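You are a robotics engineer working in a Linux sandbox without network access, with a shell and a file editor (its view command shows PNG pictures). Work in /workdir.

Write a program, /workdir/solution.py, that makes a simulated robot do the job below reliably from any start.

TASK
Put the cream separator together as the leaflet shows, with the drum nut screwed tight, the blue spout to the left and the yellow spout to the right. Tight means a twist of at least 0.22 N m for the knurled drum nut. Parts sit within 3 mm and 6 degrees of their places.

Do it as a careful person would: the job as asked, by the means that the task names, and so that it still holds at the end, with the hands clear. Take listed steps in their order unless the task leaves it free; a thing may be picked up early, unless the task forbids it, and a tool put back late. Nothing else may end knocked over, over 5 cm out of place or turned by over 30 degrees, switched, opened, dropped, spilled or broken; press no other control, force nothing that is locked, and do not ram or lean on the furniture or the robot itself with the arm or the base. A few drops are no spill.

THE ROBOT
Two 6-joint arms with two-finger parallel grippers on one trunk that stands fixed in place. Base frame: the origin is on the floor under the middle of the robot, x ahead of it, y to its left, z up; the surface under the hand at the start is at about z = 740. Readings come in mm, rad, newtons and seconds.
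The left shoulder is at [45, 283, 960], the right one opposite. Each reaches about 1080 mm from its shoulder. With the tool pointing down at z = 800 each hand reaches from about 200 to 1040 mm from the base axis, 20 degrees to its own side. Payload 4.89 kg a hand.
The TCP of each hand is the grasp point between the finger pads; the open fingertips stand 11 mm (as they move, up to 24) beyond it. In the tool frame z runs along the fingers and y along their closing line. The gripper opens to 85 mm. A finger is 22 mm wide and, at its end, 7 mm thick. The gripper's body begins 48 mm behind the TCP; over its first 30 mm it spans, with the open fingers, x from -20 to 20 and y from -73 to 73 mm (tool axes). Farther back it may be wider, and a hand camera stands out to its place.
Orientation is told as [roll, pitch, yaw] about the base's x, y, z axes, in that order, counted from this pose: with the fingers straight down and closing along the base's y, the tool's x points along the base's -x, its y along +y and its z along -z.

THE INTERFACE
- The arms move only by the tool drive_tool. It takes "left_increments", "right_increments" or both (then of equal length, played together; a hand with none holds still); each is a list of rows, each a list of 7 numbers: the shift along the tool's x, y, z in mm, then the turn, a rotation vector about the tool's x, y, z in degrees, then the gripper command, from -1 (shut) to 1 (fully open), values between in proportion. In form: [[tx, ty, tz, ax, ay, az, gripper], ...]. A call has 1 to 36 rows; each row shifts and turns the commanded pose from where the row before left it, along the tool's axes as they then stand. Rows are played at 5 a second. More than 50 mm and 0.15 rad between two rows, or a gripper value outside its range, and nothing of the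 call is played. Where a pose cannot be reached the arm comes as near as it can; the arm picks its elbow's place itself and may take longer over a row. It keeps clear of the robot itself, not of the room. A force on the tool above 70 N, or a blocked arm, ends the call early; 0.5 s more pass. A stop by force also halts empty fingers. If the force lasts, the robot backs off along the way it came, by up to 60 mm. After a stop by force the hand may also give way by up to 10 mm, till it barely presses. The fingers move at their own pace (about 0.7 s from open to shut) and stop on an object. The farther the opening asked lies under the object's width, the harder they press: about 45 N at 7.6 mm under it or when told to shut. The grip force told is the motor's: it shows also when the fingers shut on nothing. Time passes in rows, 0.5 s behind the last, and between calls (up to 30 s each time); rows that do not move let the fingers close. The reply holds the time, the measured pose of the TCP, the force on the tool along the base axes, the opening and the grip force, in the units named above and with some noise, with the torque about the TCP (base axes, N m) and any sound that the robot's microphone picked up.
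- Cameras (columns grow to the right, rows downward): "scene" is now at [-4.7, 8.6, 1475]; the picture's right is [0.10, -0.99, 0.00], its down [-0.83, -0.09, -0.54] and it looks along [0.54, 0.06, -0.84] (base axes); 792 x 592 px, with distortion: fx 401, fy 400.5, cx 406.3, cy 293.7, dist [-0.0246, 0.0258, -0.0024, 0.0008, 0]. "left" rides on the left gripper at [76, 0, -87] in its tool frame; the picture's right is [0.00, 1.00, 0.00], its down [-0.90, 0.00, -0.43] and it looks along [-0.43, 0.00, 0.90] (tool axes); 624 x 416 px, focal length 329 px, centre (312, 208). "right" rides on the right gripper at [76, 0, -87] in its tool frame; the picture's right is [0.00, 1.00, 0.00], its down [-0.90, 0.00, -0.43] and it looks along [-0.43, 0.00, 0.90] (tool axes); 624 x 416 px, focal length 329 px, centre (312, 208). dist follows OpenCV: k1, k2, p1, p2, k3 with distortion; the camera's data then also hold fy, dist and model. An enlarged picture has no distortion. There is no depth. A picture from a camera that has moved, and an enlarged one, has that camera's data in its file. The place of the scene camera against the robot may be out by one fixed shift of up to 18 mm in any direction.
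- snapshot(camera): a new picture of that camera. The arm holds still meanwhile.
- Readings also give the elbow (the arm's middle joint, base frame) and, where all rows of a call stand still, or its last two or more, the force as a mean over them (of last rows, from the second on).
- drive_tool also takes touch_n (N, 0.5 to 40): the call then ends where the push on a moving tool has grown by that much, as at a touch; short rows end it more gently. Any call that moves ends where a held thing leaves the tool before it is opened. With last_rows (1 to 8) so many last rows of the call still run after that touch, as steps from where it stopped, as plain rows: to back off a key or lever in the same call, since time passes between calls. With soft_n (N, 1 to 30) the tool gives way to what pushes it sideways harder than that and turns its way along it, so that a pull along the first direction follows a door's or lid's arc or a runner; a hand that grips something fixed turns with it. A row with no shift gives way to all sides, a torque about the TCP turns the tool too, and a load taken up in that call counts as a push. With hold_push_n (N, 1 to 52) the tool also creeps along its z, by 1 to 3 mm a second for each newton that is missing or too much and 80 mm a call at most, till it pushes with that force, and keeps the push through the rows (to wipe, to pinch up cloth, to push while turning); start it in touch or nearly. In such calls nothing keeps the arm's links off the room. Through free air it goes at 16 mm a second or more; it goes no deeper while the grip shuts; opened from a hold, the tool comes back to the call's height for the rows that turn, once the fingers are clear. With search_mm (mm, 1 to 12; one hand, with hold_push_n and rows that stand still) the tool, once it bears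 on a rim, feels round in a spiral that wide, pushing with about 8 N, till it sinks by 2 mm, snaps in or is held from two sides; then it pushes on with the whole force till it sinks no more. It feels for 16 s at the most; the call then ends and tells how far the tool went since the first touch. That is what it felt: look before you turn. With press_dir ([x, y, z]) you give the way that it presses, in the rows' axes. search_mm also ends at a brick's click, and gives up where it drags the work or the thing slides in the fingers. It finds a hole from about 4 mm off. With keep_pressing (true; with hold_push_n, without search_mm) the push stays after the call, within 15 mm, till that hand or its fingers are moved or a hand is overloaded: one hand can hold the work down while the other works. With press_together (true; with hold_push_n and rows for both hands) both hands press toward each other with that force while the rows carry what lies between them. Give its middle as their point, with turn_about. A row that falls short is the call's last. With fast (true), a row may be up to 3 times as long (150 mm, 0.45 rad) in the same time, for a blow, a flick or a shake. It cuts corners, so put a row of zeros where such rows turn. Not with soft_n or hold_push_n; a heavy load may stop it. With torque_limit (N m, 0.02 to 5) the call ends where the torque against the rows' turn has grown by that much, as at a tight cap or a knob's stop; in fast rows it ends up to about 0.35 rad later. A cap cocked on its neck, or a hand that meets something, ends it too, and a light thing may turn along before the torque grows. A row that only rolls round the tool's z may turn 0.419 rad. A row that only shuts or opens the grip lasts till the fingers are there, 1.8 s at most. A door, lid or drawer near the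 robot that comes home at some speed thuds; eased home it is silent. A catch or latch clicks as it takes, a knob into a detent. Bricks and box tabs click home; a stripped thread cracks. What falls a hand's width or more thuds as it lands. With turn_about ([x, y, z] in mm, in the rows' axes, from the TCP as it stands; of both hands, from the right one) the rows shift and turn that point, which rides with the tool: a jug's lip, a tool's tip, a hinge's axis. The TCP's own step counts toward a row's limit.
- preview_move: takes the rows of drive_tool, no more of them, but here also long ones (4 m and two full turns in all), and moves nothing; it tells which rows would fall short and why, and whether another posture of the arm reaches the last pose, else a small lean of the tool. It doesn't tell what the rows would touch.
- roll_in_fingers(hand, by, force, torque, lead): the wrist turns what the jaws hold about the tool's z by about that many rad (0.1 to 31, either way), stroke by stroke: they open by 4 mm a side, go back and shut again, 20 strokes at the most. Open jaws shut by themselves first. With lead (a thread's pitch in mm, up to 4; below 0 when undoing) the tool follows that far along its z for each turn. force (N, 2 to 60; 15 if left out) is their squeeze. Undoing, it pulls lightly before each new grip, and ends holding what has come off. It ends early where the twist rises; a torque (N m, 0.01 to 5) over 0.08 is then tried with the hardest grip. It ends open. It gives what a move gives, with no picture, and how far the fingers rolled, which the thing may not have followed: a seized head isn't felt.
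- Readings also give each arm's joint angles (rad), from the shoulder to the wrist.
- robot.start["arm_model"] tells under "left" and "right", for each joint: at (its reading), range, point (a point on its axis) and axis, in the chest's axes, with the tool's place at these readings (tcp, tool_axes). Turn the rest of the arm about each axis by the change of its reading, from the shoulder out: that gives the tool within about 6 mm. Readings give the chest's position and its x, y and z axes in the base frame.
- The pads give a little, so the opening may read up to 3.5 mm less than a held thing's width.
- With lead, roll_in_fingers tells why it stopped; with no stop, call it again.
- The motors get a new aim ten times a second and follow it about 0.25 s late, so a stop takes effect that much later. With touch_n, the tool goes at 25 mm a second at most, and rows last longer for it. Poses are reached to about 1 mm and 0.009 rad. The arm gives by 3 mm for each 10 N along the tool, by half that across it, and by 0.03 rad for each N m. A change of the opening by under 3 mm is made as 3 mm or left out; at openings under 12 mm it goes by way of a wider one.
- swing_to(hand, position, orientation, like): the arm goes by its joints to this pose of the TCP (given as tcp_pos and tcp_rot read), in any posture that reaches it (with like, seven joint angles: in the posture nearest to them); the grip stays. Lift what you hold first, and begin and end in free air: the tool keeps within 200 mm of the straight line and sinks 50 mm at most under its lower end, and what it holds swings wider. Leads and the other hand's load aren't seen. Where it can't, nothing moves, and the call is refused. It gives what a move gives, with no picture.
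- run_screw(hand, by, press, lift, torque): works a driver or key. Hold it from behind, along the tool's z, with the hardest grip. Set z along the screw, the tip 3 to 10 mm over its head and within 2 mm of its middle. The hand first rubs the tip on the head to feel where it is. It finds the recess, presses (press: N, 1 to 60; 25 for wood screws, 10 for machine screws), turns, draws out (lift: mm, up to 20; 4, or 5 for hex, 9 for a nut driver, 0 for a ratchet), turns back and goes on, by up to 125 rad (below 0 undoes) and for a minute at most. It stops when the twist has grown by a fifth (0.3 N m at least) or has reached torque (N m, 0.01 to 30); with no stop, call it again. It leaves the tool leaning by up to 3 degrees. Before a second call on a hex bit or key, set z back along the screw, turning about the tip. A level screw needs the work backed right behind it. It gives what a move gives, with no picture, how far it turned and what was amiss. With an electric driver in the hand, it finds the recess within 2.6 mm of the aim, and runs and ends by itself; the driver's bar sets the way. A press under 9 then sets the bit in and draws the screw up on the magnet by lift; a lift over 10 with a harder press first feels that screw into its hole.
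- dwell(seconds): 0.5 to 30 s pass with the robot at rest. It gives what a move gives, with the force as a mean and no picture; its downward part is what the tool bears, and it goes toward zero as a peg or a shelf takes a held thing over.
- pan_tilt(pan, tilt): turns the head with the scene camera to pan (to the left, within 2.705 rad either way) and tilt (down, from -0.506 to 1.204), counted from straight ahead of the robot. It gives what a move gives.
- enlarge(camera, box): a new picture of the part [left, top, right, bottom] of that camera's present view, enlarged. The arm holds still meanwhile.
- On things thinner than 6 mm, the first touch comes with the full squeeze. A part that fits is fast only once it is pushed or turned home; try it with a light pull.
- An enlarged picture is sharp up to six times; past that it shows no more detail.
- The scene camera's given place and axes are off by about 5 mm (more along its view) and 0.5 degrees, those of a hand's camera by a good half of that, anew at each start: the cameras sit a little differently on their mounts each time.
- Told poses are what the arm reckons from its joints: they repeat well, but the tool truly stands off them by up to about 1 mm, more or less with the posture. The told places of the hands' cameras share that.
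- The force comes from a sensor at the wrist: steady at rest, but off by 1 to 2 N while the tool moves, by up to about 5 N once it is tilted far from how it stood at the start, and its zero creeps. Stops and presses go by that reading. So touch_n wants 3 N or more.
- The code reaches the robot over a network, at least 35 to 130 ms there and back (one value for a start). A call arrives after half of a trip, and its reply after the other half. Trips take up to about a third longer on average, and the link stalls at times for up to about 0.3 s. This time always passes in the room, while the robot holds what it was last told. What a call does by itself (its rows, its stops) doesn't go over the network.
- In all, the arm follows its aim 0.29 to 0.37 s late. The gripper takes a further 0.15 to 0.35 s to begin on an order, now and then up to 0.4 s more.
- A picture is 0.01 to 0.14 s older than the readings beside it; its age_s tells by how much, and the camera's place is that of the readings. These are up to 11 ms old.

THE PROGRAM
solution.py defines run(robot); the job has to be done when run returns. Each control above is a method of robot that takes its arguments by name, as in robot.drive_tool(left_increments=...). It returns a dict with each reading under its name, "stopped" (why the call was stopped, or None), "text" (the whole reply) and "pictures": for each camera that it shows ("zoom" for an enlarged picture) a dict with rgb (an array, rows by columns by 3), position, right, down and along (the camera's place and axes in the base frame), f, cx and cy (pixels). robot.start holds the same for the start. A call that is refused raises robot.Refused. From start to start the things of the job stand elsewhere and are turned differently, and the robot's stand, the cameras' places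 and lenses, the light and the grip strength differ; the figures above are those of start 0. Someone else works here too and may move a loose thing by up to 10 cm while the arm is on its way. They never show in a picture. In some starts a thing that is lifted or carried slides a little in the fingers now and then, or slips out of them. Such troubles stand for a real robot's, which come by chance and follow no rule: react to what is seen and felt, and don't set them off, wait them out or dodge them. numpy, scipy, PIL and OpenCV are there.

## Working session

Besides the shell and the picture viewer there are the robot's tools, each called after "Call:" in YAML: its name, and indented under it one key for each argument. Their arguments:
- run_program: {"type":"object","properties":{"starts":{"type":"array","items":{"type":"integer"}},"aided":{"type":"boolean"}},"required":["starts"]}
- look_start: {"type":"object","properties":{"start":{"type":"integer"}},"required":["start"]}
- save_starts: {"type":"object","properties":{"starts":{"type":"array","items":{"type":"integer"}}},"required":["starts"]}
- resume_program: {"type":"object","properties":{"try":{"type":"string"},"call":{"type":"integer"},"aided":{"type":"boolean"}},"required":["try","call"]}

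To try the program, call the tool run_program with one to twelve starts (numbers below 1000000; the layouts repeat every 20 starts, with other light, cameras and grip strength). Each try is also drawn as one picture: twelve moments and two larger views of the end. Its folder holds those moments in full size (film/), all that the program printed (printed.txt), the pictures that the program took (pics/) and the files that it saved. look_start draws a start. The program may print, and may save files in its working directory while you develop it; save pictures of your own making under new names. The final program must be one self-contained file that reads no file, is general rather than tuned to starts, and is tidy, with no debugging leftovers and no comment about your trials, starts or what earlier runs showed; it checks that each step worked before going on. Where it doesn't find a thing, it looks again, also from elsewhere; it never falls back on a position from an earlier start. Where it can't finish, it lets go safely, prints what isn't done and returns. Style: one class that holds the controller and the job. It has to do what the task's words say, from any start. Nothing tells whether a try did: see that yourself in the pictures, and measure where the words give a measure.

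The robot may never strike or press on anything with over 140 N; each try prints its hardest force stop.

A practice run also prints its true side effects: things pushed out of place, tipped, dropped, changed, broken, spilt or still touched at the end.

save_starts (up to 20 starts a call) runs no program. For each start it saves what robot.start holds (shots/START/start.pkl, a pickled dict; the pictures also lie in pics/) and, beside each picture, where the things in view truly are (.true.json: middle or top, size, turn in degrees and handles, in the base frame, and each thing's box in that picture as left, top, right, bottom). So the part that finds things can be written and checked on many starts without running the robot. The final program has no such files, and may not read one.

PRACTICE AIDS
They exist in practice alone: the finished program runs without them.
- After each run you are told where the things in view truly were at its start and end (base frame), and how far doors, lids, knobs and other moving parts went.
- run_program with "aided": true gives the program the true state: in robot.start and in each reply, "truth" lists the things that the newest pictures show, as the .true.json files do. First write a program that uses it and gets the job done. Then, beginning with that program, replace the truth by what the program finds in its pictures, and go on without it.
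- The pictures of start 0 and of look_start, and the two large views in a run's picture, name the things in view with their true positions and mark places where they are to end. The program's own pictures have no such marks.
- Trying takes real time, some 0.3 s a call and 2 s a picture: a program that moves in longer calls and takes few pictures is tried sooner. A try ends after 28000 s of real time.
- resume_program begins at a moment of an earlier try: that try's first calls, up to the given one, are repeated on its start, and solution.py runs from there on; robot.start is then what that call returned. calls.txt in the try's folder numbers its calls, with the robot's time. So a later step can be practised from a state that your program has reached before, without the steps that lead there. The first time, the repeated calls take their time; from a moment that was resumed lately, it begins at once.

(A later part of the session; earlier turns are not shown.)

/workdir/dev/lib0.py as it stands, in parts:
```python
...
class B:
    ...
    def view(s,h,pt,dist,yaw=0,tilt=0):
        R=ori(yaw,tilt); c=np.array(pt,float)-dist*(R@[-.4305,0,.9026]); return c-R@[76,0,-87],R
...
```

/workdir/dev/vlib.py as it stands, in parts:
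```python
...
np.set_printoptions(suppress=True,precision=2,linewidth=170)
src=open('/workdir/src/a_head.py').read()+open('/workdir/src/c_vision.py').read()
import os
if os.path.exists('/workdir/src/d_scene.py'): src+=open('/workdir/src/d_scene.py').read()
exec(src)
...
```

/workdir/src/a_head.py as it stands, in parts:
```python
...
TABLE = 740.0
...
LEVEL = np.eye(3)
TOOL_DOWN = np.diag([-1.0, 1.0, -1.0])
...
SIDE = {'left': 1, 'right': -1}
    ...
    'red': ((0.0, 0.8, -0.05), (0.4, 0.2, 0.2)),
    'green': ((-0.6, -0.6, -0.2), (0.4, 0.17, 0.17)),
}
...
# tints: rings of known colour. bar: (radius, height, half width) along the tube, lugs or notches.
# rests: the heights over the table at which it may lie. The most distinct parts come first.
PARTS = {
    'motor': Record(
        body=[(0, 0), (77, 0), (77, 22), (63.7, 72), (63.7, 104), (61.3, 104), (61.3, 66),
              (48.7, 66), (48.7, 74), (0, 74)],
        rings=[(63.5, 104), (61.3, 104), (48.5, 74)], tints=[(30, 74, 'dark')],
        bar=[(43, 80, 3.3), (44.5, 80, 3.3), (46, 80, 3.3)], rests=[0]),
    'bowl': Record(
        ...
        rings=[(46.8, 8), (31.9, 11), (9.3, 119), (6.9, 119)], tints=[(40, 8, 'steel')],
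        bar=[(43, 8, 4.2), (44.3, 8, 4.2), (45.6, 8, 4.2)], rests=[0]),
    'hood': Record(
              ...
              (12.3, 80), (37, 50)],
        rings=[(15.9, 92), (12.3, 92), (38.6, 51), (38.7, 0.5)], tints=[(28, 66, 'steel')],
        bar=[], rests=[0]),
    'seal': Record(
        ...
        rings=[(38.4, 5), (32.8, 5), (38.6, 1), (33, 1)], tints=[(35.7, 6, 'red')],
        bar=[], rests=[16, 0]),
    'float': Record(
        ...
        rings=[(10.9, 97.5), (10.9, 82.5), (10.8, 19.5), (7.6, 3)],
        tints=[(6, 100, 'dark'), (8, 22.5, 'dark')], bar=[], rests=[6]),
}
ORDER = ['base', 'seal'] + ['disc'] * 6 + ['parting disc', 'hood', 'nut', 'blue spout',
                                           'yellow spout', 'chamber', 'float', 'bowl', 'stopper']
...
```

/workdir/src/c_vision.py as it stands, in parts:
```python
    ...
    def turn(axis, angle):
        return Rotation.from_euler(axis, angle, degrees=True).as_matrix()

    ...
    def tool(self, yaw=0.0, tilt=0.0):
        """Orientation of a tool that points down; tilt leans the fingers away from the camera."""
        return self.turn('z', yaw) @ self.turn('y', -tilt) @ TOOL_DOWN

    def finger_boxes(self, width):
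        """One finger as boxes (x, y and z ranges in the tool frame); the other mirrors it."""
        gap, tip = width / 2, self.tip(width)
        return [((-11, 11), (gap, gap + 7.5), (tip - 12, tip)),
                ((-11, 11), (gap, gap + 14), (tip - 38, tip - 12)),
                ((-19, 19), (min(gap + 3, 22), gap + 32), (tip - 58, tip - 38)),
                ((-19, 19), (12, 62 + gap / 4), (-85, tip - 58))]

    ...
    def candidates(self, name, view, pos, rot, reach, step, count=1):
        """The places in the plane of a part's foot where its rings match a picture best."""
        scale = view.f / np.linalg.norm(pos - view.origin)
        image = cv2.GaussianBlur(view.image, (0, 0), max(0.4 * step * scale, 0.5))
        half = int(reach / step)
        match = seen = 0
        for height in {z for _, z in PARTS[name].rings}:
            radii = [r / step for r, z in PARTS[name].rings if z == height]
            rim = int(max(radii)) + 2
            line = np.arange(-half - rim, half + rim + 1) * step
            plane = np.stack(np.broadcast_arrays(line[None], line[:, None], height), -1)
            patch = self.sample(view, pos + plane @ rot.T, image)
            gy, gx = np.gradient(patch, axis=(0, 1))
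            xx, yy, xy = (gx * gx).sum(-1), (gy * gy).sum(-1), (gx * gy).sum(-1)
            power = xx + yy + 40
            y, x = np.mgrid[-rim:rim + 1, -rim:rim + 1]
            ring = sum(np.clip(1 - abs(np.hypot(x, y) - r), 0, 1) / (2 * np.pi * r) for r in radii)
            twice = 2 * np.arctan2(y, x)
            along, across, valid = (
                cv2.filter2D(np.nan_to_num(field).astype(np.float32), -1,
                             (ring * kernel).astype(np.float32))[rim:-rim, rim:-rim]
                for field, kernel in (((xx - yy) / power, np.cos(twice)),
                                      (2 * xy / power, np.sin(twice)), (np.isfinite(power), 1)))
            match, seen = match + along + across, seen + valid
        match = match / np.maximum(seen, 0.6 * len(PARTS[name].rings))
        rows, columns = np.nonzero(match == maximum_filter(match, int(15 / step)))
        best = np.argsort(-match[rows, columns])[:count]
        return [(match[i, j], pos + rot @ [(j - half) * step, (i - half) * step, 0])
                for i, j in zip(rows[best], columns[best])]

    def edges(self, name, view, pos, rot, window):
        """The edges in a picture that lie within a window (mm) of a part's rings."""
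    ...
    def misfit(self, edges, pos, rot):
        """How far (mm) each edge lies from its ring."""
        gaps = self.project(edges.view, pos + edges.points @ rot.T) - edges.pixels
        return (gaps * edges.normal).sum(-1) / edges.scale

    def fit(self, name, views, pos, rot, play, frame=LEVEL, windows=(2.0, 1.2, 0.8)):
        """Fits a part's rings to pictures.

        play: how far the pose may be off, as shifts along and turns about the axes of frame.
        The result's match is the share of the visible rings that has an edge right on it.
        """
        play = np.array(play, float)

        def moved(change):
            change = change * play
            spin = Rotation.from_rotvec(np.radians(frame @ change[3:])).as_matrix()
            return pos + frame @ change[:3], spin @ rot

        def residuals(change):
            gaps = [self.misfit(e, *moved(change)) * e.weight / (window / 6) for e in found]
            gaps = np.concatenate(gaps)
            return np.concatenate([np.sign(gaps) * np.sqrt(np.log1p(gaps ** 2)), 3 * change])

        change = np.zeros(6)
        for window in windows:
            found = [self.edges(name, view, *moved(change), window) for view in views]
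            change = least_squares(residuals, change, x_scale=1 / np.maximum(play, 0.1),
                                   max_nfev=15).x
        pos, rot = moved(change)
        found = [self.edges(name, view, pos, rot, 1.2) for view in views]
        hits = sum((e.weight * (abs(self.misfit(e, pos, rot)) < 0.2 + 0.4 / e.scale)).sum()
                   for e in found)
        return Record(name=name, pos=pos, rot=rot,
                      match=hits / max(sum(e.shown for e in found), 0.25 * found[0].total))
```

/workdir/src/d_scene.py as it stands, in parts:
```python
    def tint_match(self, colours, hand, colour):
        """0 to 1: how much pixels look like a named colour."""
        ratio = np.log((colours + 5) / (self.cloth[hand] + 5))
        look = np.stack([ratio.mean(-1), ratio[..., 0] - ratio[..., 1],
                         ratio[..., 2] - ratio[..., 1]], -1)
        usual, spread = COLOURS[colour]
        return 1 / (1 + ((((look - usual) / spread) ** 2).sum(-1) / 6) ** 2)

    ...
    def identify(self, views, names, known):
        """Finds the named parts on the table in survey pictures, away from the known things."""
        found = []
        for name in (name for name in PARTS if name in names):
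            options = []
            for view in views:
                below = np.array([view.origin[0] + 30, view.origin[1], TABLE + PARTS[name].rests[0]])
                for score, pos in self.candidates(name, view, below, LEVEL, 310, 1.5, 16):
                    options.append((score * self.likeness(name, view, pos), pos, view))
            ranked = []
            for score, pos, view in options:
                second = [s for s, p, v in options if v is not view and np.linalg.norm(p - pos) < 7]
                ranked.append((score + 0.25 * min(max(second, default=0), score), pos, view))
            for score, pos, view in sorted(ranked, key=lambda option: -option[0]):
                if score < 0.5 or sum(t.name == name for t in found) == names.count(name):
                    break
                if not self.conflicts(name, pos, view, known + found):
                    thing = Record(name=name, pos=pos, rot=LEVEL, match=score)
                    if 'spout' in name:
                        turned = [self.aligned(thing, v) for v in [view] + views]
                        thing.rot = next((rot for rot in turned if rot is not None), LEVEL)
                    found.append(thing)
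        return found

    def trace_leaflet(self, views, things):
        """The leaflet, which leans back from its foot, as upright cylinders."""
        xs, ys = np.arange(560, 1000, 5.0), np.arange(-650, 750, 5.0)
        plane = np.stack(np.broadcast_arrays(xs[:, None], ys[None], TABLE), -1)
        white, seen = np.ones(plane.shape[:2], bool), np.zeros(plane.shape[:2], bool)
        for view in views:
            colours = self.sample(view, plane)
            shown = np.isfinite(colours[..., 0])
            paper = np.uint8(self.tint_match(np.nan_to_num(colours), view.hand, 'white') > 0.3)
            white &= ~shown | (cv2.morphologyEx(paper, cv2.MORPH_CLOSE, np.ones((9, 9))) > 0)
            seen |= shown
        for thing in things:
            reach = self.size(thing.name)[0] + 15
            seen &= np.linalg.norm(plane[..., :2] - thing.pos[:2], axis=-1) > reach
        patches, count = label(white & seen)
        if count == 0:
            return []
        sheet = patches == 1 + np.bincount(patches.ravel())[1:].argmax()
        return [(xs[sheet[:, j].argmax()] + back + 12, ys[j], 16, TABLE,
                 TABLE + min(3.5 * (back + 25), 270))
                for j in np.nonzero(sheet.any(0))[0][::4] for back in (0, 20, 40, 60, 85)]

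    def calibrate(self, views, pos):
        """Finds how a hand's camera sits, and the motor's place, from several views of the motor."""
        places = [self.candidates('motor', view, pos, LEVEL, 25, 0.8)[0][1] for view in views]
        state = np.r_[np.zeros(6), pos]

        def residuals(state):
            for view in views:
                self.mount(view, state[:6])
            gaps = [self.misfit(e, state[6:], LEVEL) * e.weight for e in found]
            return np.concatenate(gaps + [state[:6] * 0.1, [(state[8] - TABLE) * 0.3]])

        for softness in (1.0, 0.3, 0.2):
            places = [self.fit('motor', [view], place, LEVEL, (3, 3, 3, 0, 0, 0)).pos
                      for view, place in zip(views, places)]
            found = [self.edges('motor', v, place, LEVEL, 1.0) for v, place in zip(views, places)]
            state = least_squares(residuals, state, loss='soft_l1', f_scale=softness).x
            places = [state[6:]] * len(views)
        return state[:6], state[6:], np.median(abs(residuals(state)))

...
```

View /workdir/t.png

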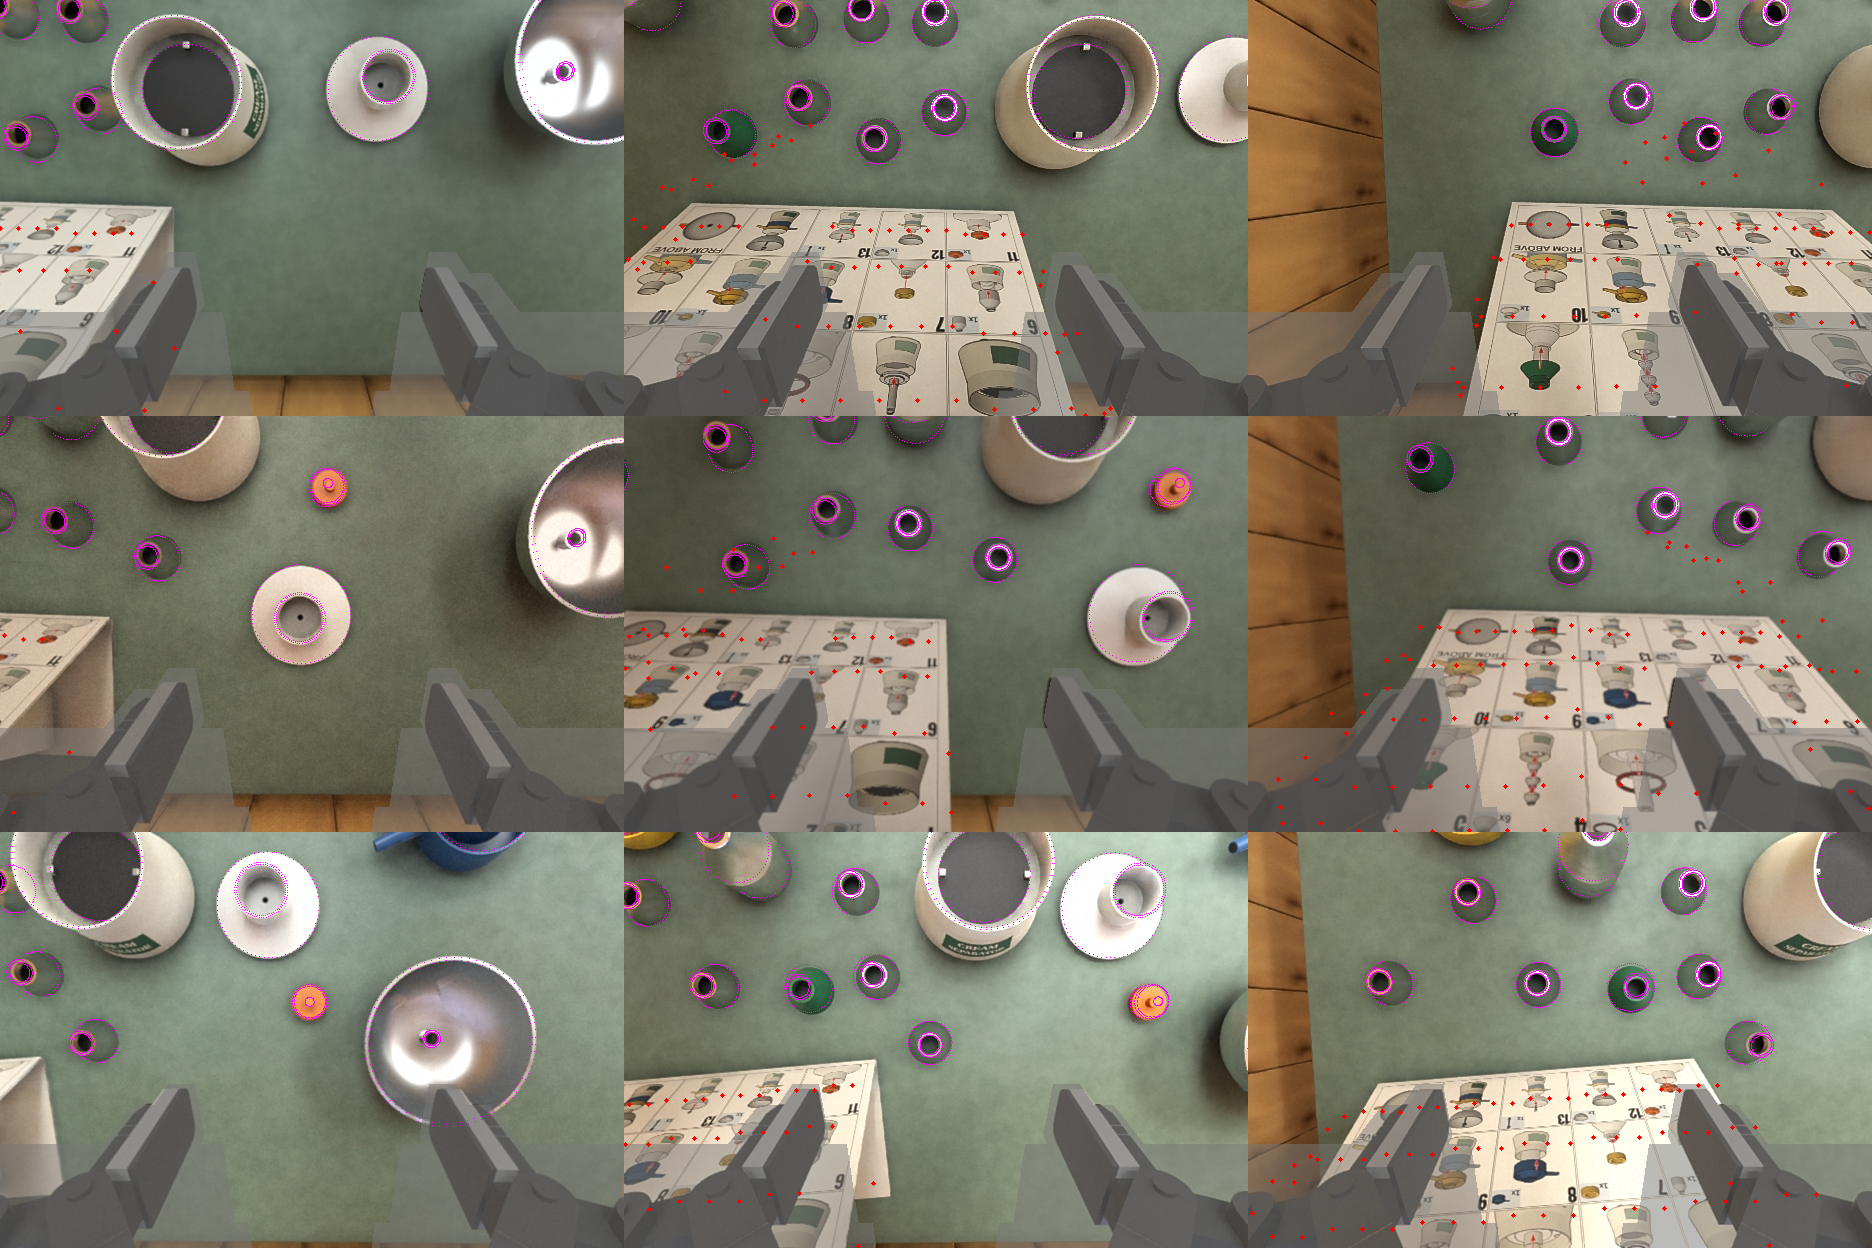

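```bash
cd /workdir/src; python3 - <<'E'
s=open('a_head.py').read()
s=s.replace("""    'green': ((-0.6""","""    'wood': ((0.35, 0.38, -0.25), (0.35, 0.15, 0.2)),
    'green': ((-0.6""")
s=s.replace("""# rests: the heights over the table at which it may lie. The most distinct parts come first.""",
"""# rests: the heights over the table at which it may lie. plain: how well its rings match in a good
# picture. The most distinct parts come first.""")
s=s.replace("bar=[(43, 80, 3.3), (44.5, 80, 3.3), (46, 80, 3.3)], rests=[0])","bar=[(43, 80, 3.3), (44.5, 80, 3.3), (46, 80, 3.3)], rests=[0], plain=0.85)")
s=s.replace("(45.6, 8, 4.2)], rests=[0])","(45.6, 8, 4.2)], rests=[0], plain=0.75)")
s=s.replace("tints=[(28, 66, 'steel')],\n        bar=[], rests=[0])","tints=[(28, 66, 'steel')],\n        bar=[], rests=[0], plain=0.65)")
s=s.replace("tints=[(6, 100, 'dark'), (8, 22.5, 'dark')], bar=[], rests=[6])","tints=[(6, 100, 'dark'), (8, 22.5, 'dark')], bar=[], rests=[6], plain=0.45)")
s=s.replace("rests=[0]),","rests=[0], plain=0.85),").replace("rests=[16, 0]),","rests=[16, 0], plain=0.8),")
s=s.replace("""    'wood': ((0.35, 0.38, -0.25), (0.35, 0.15, 0.2)),\n""","")
s=s.replace("""ORDER = [""","""
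# height: of the fingertips over the part's foot. wall: the radius of the wall that is pinched, or 0
# for a grip across the axis. width, opening, release: the fingers' gap on it, before and after.
# seat: the height of its foot in the finished separator. on: the part that centres it.
GRIPS = {
    'base': Record(height=84, wall=0, tilts=[0], width=24, opening=46, release=42,
                   seat=74, on='motor'),
    'seal': Record(height=1.3, wall=35.6, tilts=[-45], width=5.5, opening=17, release=13,
                   seat=82, on='base'),
    'disc': Record(height=20.5, wall=0, tilts=[0], width=30.5, opening=48, release=42,
                   seat=86.5, on='base'),
    'parting disc': Record(height=22.5, wall=0, tilts=[0], width=30.5, opening=48, release=42,
                           seat=135, on='base'),
    'hood': Record(height=82.5, wall=0, tilts=[0], width=34, opening=52, release=46,
                   seat=88, on='base'),
    'nut': Record(height=2, wall=0, tilts=[0], width=36.8, opening=54, release=54,
                  seat=180.5, on='base'),
    'blue spout': Record(height=39, wall=62.5, tilts=[0], width=4, opening=17, release=14,
                         seat=98, on='motor'),
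    'yellow spout': Record(height=19, wall=62.5, tilts=[0], width=4, opening=17, release=14,
                           seat=144, on='blue spout'),
    'chamber': Record(height=42, wall=0, tilts=[0, -15, 15], width=57.5, opening=74, release=70,
                      seat=170, on='yellow spout'),
    'float': Record(height=16, wall=0, tilts=[0, -12, 12], width=12.8, opening=28, release=17,
                    seat=202, on='chamber'),
    'bowl': Record(height=14, wall=0, tilts=[0], width=21, opening=38, release=34,
                   seat=225, on='chamber'),
    'stopper': Record(height=80, wall=0, tilts=[0], width=22, opening=42, release=38,
                      seat=234.5, on='bowl'),
}
DISC_PITCH = 8.0
NUT_TRAVEL = 6.0
NUT_TORQUE = 0.35
ORDER = [""")
open('a_head.py','w').write(s)
s=open('c_vision.py').read()
s=s.replace("""                ((-19, 19), (min(gap + 3, 22), gap + 32), (tip - 58, tip - 38)),
                ((-19, 19), (12, 62 + gap / 4), (-85, tip - 58))]""","""                ((-14, 14), (gap + 3, gap + 32), (tip - 56, tip - 38)),
                ((-19, 19), (min(gap + 3, 14), 62 + gap / 4), (-85, tip - 56))]""")
s=s.replace("match = match / np.maximum(seen, 0.6 * len(PARTS[name].rings))","match = match / np.maximum(seen, 0.6 * len(PARTS[name].rings)) / PARTS[name].plain")
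s=s.replace("""    def fit(self, name, views, pos, rot, play, frame=LEVEL, windows=(2.0, 1.2, 0.8)):
        \"\"\"Fits a part's rings to pictures.

        play: how far the pose may be off, as shifts along and turns about the axes of frame.
        The result's match is the share of the visible rings that has an edge right on it.
        \"\"\"
        play = np.array(play, float)
""","""    def fit(self, name, view, pos, rot, play, frame=None):
        \"\"\"Fits a part's rings to a picture.

        play: how far the pose may be off, as shifts along and turns about the axes of frame, a
        pose. The result's match is the share of the visible rings that has an edge right on it.
        \"\"\"
        play = np.array(play, float)
        pivot, axes = frame or (pos, LEVEL)
""")
s=s.replace("""            spin = Rotation.from_rotvec(np.radians(frame @ change[3:])).as_matrix()
            return pos + frame @ change[:3], spin @ rot
""","""            spin = Rotation.from_rotvec(np.radians(axes @ change[3:])).as_matrix()
            return pivot + spin @ (pos - pivot) + axes @ change[:3], spin @ rot
""")
s=s.replace("""            gaps = [self.misfit(e, *moved(change)) * e.weight / (window / 6) for e in found]
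            gaps = np.concatenate(gaps)
""","""            gaps = self.misfit(found, *moved(change)) * found.weight / (window / 6)
""")
s=s.replace("""        for window in windows:
            found = [self.edges(name, view, *moved(change), window) for view in views]
""","""        for window in (2.0, 1.2, 0.8):
            found = self.edges(name, view, *moved(change), window)
""")
s=s[:s.index("        found = [self.edges(name, view, pos, rot, 1.2)")]+"""        found = self.edges(name, view, pos, rot, 1.2)
        hits = found.weight @ (abs(self.misfit(found, pos, rot)) < 0.2 + 0.4 / found.scale)
        return Record(name=name, pos=pos, rot=rot, match=hits / max(found.shown, found.total / 4))
"""
open('c_vision.py','w').write(s)
s=open('d_scene.py').read()
s=s.replace("self.fit('motor', [view], place","self.fit('motor', view, place").replace("if score < 0.5 or sum(","if score < 0.62 or sum(")
s=s.replace("""            paper = np.uint8(self.tint_match(np.nan_to_num(colours), view.hand, 'white') > 0.3)
            white &= ~shown | (cv2.morphologyEx(paper, cv2.MORPH_CLOSE, np.ones((9, 9))) > 0)
""","""            paper = np.uint8(self.tint_match(np.nan_to_num(colours), view.hand, 'white') > 0.5)
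            paper = cv2.morphologyEx(paper, cv2.MORPH_OPEN, np.ones((2, 2)))
            white &= ~shown | (cv2.morphologyEx(paper, cv2.MORPH_CLOSE, np.ones((9, 9))) > 0)
""")
s=s.replace("""        patches, count = label(white & seen)
""","""        patches, count = label(cv2.morphologyEx(np.uint8(white & seen), cv2.MORPH_OPEN,
                                                np.ones((5, 15))))
""")
s=s.replace("[(state[8] - TABLE) * 0.3]","[(state[8] - TABLE + 0.5) * 0.8]")
open('d_scene.py','w').write(s)
E
cat > b_motion.py <<'E'
    def __init__(self, robot):
        self.robot = robot
        self.state = robot.start
        self.aim = {hand: self.pose(hand) for hand in SIDE}
        self.opening = {hand: 85.0 for hand in SIDE}
        self.offsets = {hand: np.zeros(6) for hand in SIDE}
        self.level = {hand: TABLE for hand in SIDE}
        self.cloth = {}
        self.sections = {}
        self.loose = []
        self.stack = []
        self.leaflet = []
        self.board = []
        self.hand = None
        self.load = None

    # ------------------------------------------------------------------ moving

    def call(self, control, **arguments):
        reply = getattr(self.robot, control)(**arguments)
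        if 'left_tcp_pos' in reply:
            self.state = reply
        return reply

    def pose(self, hand):
        rot = Rotation.from_euler('xyz', self.state[hand + '_tcp_rot']).as_matrix() @ TOOL_DOWN
        return np.array(self.state[hand + '_tcp_pos'], float), rot

    @staticmethod
    def yaw(rot):
        return np.degrees(np.arctan2(-rot[0, 1], rot[1, 1]))

    def path(self, start, goals, pace):
        """Poses at most a row apart through the goals; the wrist never turns through the back."""
        poses = []
        for goal in goals:
            yaws = self.yaw(start[1]), self.yaw(goal[1])
            first, last = self.turn('z', -yaws[0]) @ start[1], self.turn('z', -yaws[1]) @ goal[1]
            swing = Rotation.from_matrix(first.T @ last).as_rotvec()
            angle = np.radians(abs(yaws[1] - yaws[0])) + np.linalg.norm(swing)
            count = int(np.ceil(max(np.linalg.norm(goal[0] - start[0]) / pace, angle / 0.145, 0.5)))
            for share in np.arange(1, count + 1) / count:
                rot = self.turn('z', np.interp(share, (0, 1), yaws)) @ first
                poses.append((start[0] + share * (goal[0] - start[0]),
                              rot @ Rotation.from_rotvec(share * swing).as_matrix()))
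            start = goal
        return poses

    def rows(self, hand, start, poses):
        rows = []
        for pos, rot in poses:
            spin = np.degrees(Rotation.from_matrix(start[1].T @ rot).as_rotvec())
            row = np.r_[(pos - start[0]) @ start[1], spin, self.opening[hand] / 42.5 - 1]
            rows.append(row.tolist())
            start = pos, rot
        return rows

    def drive(self, paths, **options):
        """Plays poses for one or both hands. Tells why it stopped early, or None."""
        length = max(map(len, paths.values()))
        paths = {hand: poses + poses[-1:] * (length - len(poses)) for hand, poses in paths.items()}
        for first in range(0, length, 36):
            pieces = {hand: poses[first:first + 36] for hand, poses in paths.items()}
            rows = {hand + '_increments': self.rows(hand, self.aim[hand], poses)
                    for hand, poses in pieces.items()}
            stopped = self.call('drive_tool', **rows, **options)['stopped']
            for hand, poses in pieces.items():
                self.aim[hand] = self.pose(hand) if stopped or 'soft_n' in options else poses[-1]
            if stopped:
                return stopped
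        return None

    def move(self, goals, pace=45):
        """Moves hands through free air: goals holds a list of poses for each."""
        paths = {hand: self.path(self.aim[hand], poses, pace) + poses[-1:]
                 for hand, poses in goals.items()}
        stopped = self.drive(paths)
        if stopped:
            raise RuntimeError(stopped)
        for hand in goals:
            # The aim is known only by reckoning, so it is drawn toward the readings.
            (aim, aim_rot), (pos, rot) = self.aim[hand], self.pose(hand)
            if np.linalg.norm(pos - aim) > 8:
                self.aim[hand] = pos, rot
                raise RuntimeError(f'the {hand} arm fell short')
            error = Rotation.from_matrix(rot @ aim_rot.T).as_rotvec()
            self.aim[hand] = (aim + 0.4 * (pos - aim),
                              Rotation.from_rotvec(0.4 * error).as_matrix() @ aim_rot)

    def feel(self, hand, pos, rot, gentle=0.0, **options):
        """Moves until it gets there or touches something; the last stretch (mm) goes gently."""
        way = pos - self.aim[hand][0]
        near = pos - way * min(gentle / max(np.linalg.norm(way), 1e-6), 1), rot
        poses = self.path(self.aim[hand], [near], 5) + self.path(near, [(pos, rot)], 2)
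        return self.drive({hand: poses}, touch_n=6, **options)

    def grip(self, hand, opening):
        self.opening[hand] = opening
        self.drive({hand: [self.aim[hand]]})
        return self.state[hand + '_width']

    def reachable(self, hand, goals):
        rows = self.rows(hand, self.aim[hand], self.path(self.aim[hand], goals, 2000)[-1:])
        start = self.aim[hand]
        poses = []
        for goal in goals:
            poses += [self.path(start, [goal], 2000)[i] for i in (-1,)]
            start = goal
        return True

    # ------------------------------------------------------------------ keeping clear

    def solids(self, thing):
        """A part as upright cylinders: x, y, radius, bottom, top."""
        body = PARTS[thing.name].body
        corners = [(r, z) for r, z in body if not any(q >= r and h > z or q > r and h >= z
                                                      for q, h in body)]
        x, y, foot = thing.pos
        solids = [(x, y, r, foot, foot + z) for r, z in corners]
        if 'spout' in thing.name:
            for radius, height, _ in PARTS[thing.name].bar:
                x, y, z = thing.pos + thing.rot @ [radius, 0, height]
                solids.append((x, y, 11, z - 10, z + 10))
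        return solids

    def obstacles(self, but=None, stack=True):
        things = [t for t in self.loose + (self.stack if stack else []) if t is not but]
        board = [] if but is not None and but.name in ('seal', 'stopper') else self.board
        solids = [solid for thing in things for solid in self.solids(thing)]
        return np.array(solids + self.leaflet + board).reshape(-1, 5)

    def hand_solids(self, hand, pos, rot, opening):
        """The gripper, its camera and the arm's wrist as upright cylinders."""
        gap, tip = opening / 2, self.tip(opening)
        balls = [(x, side * y, z, r) for side in (1, -1) for x, y, z, r in (
            (-6, gap + 4, tip - 6, 6), (6, gap + 4, tip - 6, 6), (0, gap + 5, tip - 26, 12),
            (0, gap + 16, tip - 52, 17), (0, 44 + gap / 4, -68, 18))]
        balls += [(0, 0, -88, 40), (0, 0, -150, 44), (0, 0, -242, 60), (60, 0, -105, 15),
                  (85, 0, -97, 20), (-48, 0, -102, 24)]
        balls = np.array(balls)
        centres = pos + balls[:, :3] @ rot.T
        wrist = pos - 242 * rot[:, 2]
        out = wrist[:2] - [60, 420 * SIDE[hand]]
        bearing = np.arctan2(out[1], out[0]) + SIDE[hand] * np.arcsin(134 / max(np.hypot(*out), 135))
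        across = np.array([-np.sin(bearing), np.cos(bearing), 0])
        inward = np.cross(across, rot[:, 2])
        joint = wrist + 100 * inward / np.linalg.norm(inward)
        centres = np.vstack([centres, joint, joint + 127 * SIDE[hand] * across])
        radii = np.r_[balls[:, 3], 60, 60]
        return np.c_[centres[:, :2], radii, centres[:, 2] - radii, centres[:, 2] + radii]

    def clearance(self, hand, poses, opening, obstacles, held=None):
        """The least gap (mm) between obstacles and a hand, with what it holds, at these poses."""
        moving = [self.hand_solids(hand, pos, rot, opening) for pos, rot in poses]
        if held is not None:
            moving += [self.solids(self.carried(held, pose)) for pose in poses]
        a, b = np.vstack(moving)[:, None], obstacles[None]
        beside = np.hypot(a[..., 0] - b[..., 0], a[..., 1] - b[..., 1]) - a[..., 2] - b[..., 2]
        over = np.maximum(a[..., 3] - b[..., 4], b[..., 3] - a[..., 4])
        return np.maximum(beside, over).min(initial=1000)

    @staticmethod
    def carried(held, pose):
        """Where a part that is held (its pose in the tool frame) is at a pose of the tool."""
        return Record(name=held.name, pos=pose[0] + pose[1] @ held.pos, rot=pose[1] @ held.rot)

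    @staticmethod
    def in_tool(thing, pose):
        return Record(name=thing.name, pos=(thing.pos - pose[0]) @ pose[1], rot=pose[1].T @ thing.rot)

    def route(self, hand, start, goal, held=None):
        """The lowest way over everything between two poses."""
        obstacles = self.obstacles()
        opening = max(self.opening[hand], self.state[hand + '_width'])
        for height in np.arange(min(start[0][2], goal[0][2]), 1300, 12):
            ends = [(np.r_[pos[:2], max(pos[2], height)], rot) for pos, rot in (start, goal)]
            if self.clearance(hand, self.path(ends[0], ends, 20), opening, obstacles, held) > 14:
                break
        way = [end for end, own in zip(ends, (start, goal)) if end[0][2] > own[0][2]]
        return way + [goal]

    def travel(self, hand, pos, rot, opening=None):
        if opening is not None:
            self.opening[hand] = opening
        self.move({hand: self.route(hand, self.aim[hand], (pos, rot))})

    def park(self, hand):
        pos = np.array([430.0, 430 * SIDE[hand], 1090])
        if np.linalg.norm(self.aim[hand][0] - pos) > 20:
            self.travel(hand, pos, self.tool(), 85)

    def use(self, hand):
        """Takes the other hand out of the way."""
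        self.park('right' if hand == 'left' else 'left')
        self.hand = hand

E
python3 - <<'E'
s=open('/workdir/src/b_motion.py').read()
a=s.index("    def reachable"); b=s.index("    # ------------------------------------------------------------------ keeping clear")
s=s[:a]+'''    def reachable(self, hand, goals):
        start, poses = self.aim[hand], []
        for goal in goals:
            leg = self.path(start, [goal], 60)
            poses += leg[::-1][::6][::-1]
            start = goal
        rows = self.rows(hand, self.aim[hand], poses)
        return 'every row is in reach' in self.call('preview_move', **{hand + '_increments': rows})

'''+s[b:]
open('/workdir/src/b_motion.py','w').write(s)
E
grep -n "every row" -r ../runs/010_start0/printed.txt | cut -c1-400; cat ../runs/008_start0/printed.txt | cut -c1-600 | head
```

```text
3:[300, 400, 1080] 0.09 {'stopped': None, 'text': 'every row is in reach', 'every row is in reach': '', 'truth': [{'name': 'separator motor', 'centre': [470.0, 100.0, 792.0], 'size': [156.0, 156.0, 104.0], 'yaw': -90.0, 'tilt': 0, 'foot_top_z': [740.0, 844.0]}, {'name': 'drum base', 'centre': [470.0, 100.0, 873.0], 'size': [94.0, 94.0, 119.0], 'yaw': -90.0, 'tilt': 0, 'foot_top_z': [814.0, 933.0]}
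roll 310.9 [470.8, 100.4, 948.9] [0.007, -0.006, 0.424] F [-0.4, 0.0, 0.1] [-0.02, -0.07, 0.01] w 54.8 0.1  {'fingers rolled': 9.006, 'strokes': 5}
    ['fingers rolled: 9.006', 'strokes: 5']
n0 [('separator motor', [470.0, 100.0, 792.0], [156.0, 156.0, 104.0], -90.0, 0), ('drum base', [470.0, 101.0, 873.0], [94.0, 94.0, 119.0], -90.0, 0), ('drum hood', [470.0, 100.0, 874.0], [78.0, 78.0, 92.0], -90.0, 0)]
roll 354.6 [470.8, 100.8, 947.5] [0.012, -0.005, 0.859] F [-0.4, 0.3, -0.3] [-0.06, -0.04, 0.03] w 54.8 0.0  {'fingers rolled': 9.006, 'strokes': 5}
    ['fingers rolled: 9.006', 'strokes: 5']
n1 [('separator motor', [470.0, 100.0, 792.0], [156.0, 156.0, 104.0], -90.0, 0), ('drum base', [470.0, 101.0, 873.0], [94.0, 94.0, 119.0], -91.0, 0), ('drum hood', [470.0, 100.0, 874.0], [78.0, 78.0, 92.0], -90.0, 0)]
roll 370.2 [470.6, 100.6, 947.1] [0.007, -0.007, 0.857] F [-0.1, 0.7, -0.8] [-0.13, -0.02, 0.01] w 55.2 0.1 the twist at the wrist rose to the torque asked for {'fingers rolled': 0.663, 'strokes': 2}
    ['fingers rolled: 0.663', 'strokes: 2', 'stopped: the twist at the wrist rose to the torque asked for']
n2 [('separator motor', [470.0, 100.0, 792.0], [156.0, 156.0, 104.0], -90.0, 0), ('drum base', [470.0, 100.0, 873.0], [94.0, 94.0, 119.0], -89.0, 0), ('drum hood', [470.0, 100.0, 874.0], [78.0, 78.0, 92.0], -89.0, 0)]
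roll 383.9 [470.5, 100.6, 947.2] [0.003, -0.007, 0.794] F [0.2, -0.3, 0.0] [0.03, 0.04, 0.02] w 55.2 0.1 the twist at the wrist rose to the torque asked for {'fingers rolled': 0.0, 'strokes': 2}
```

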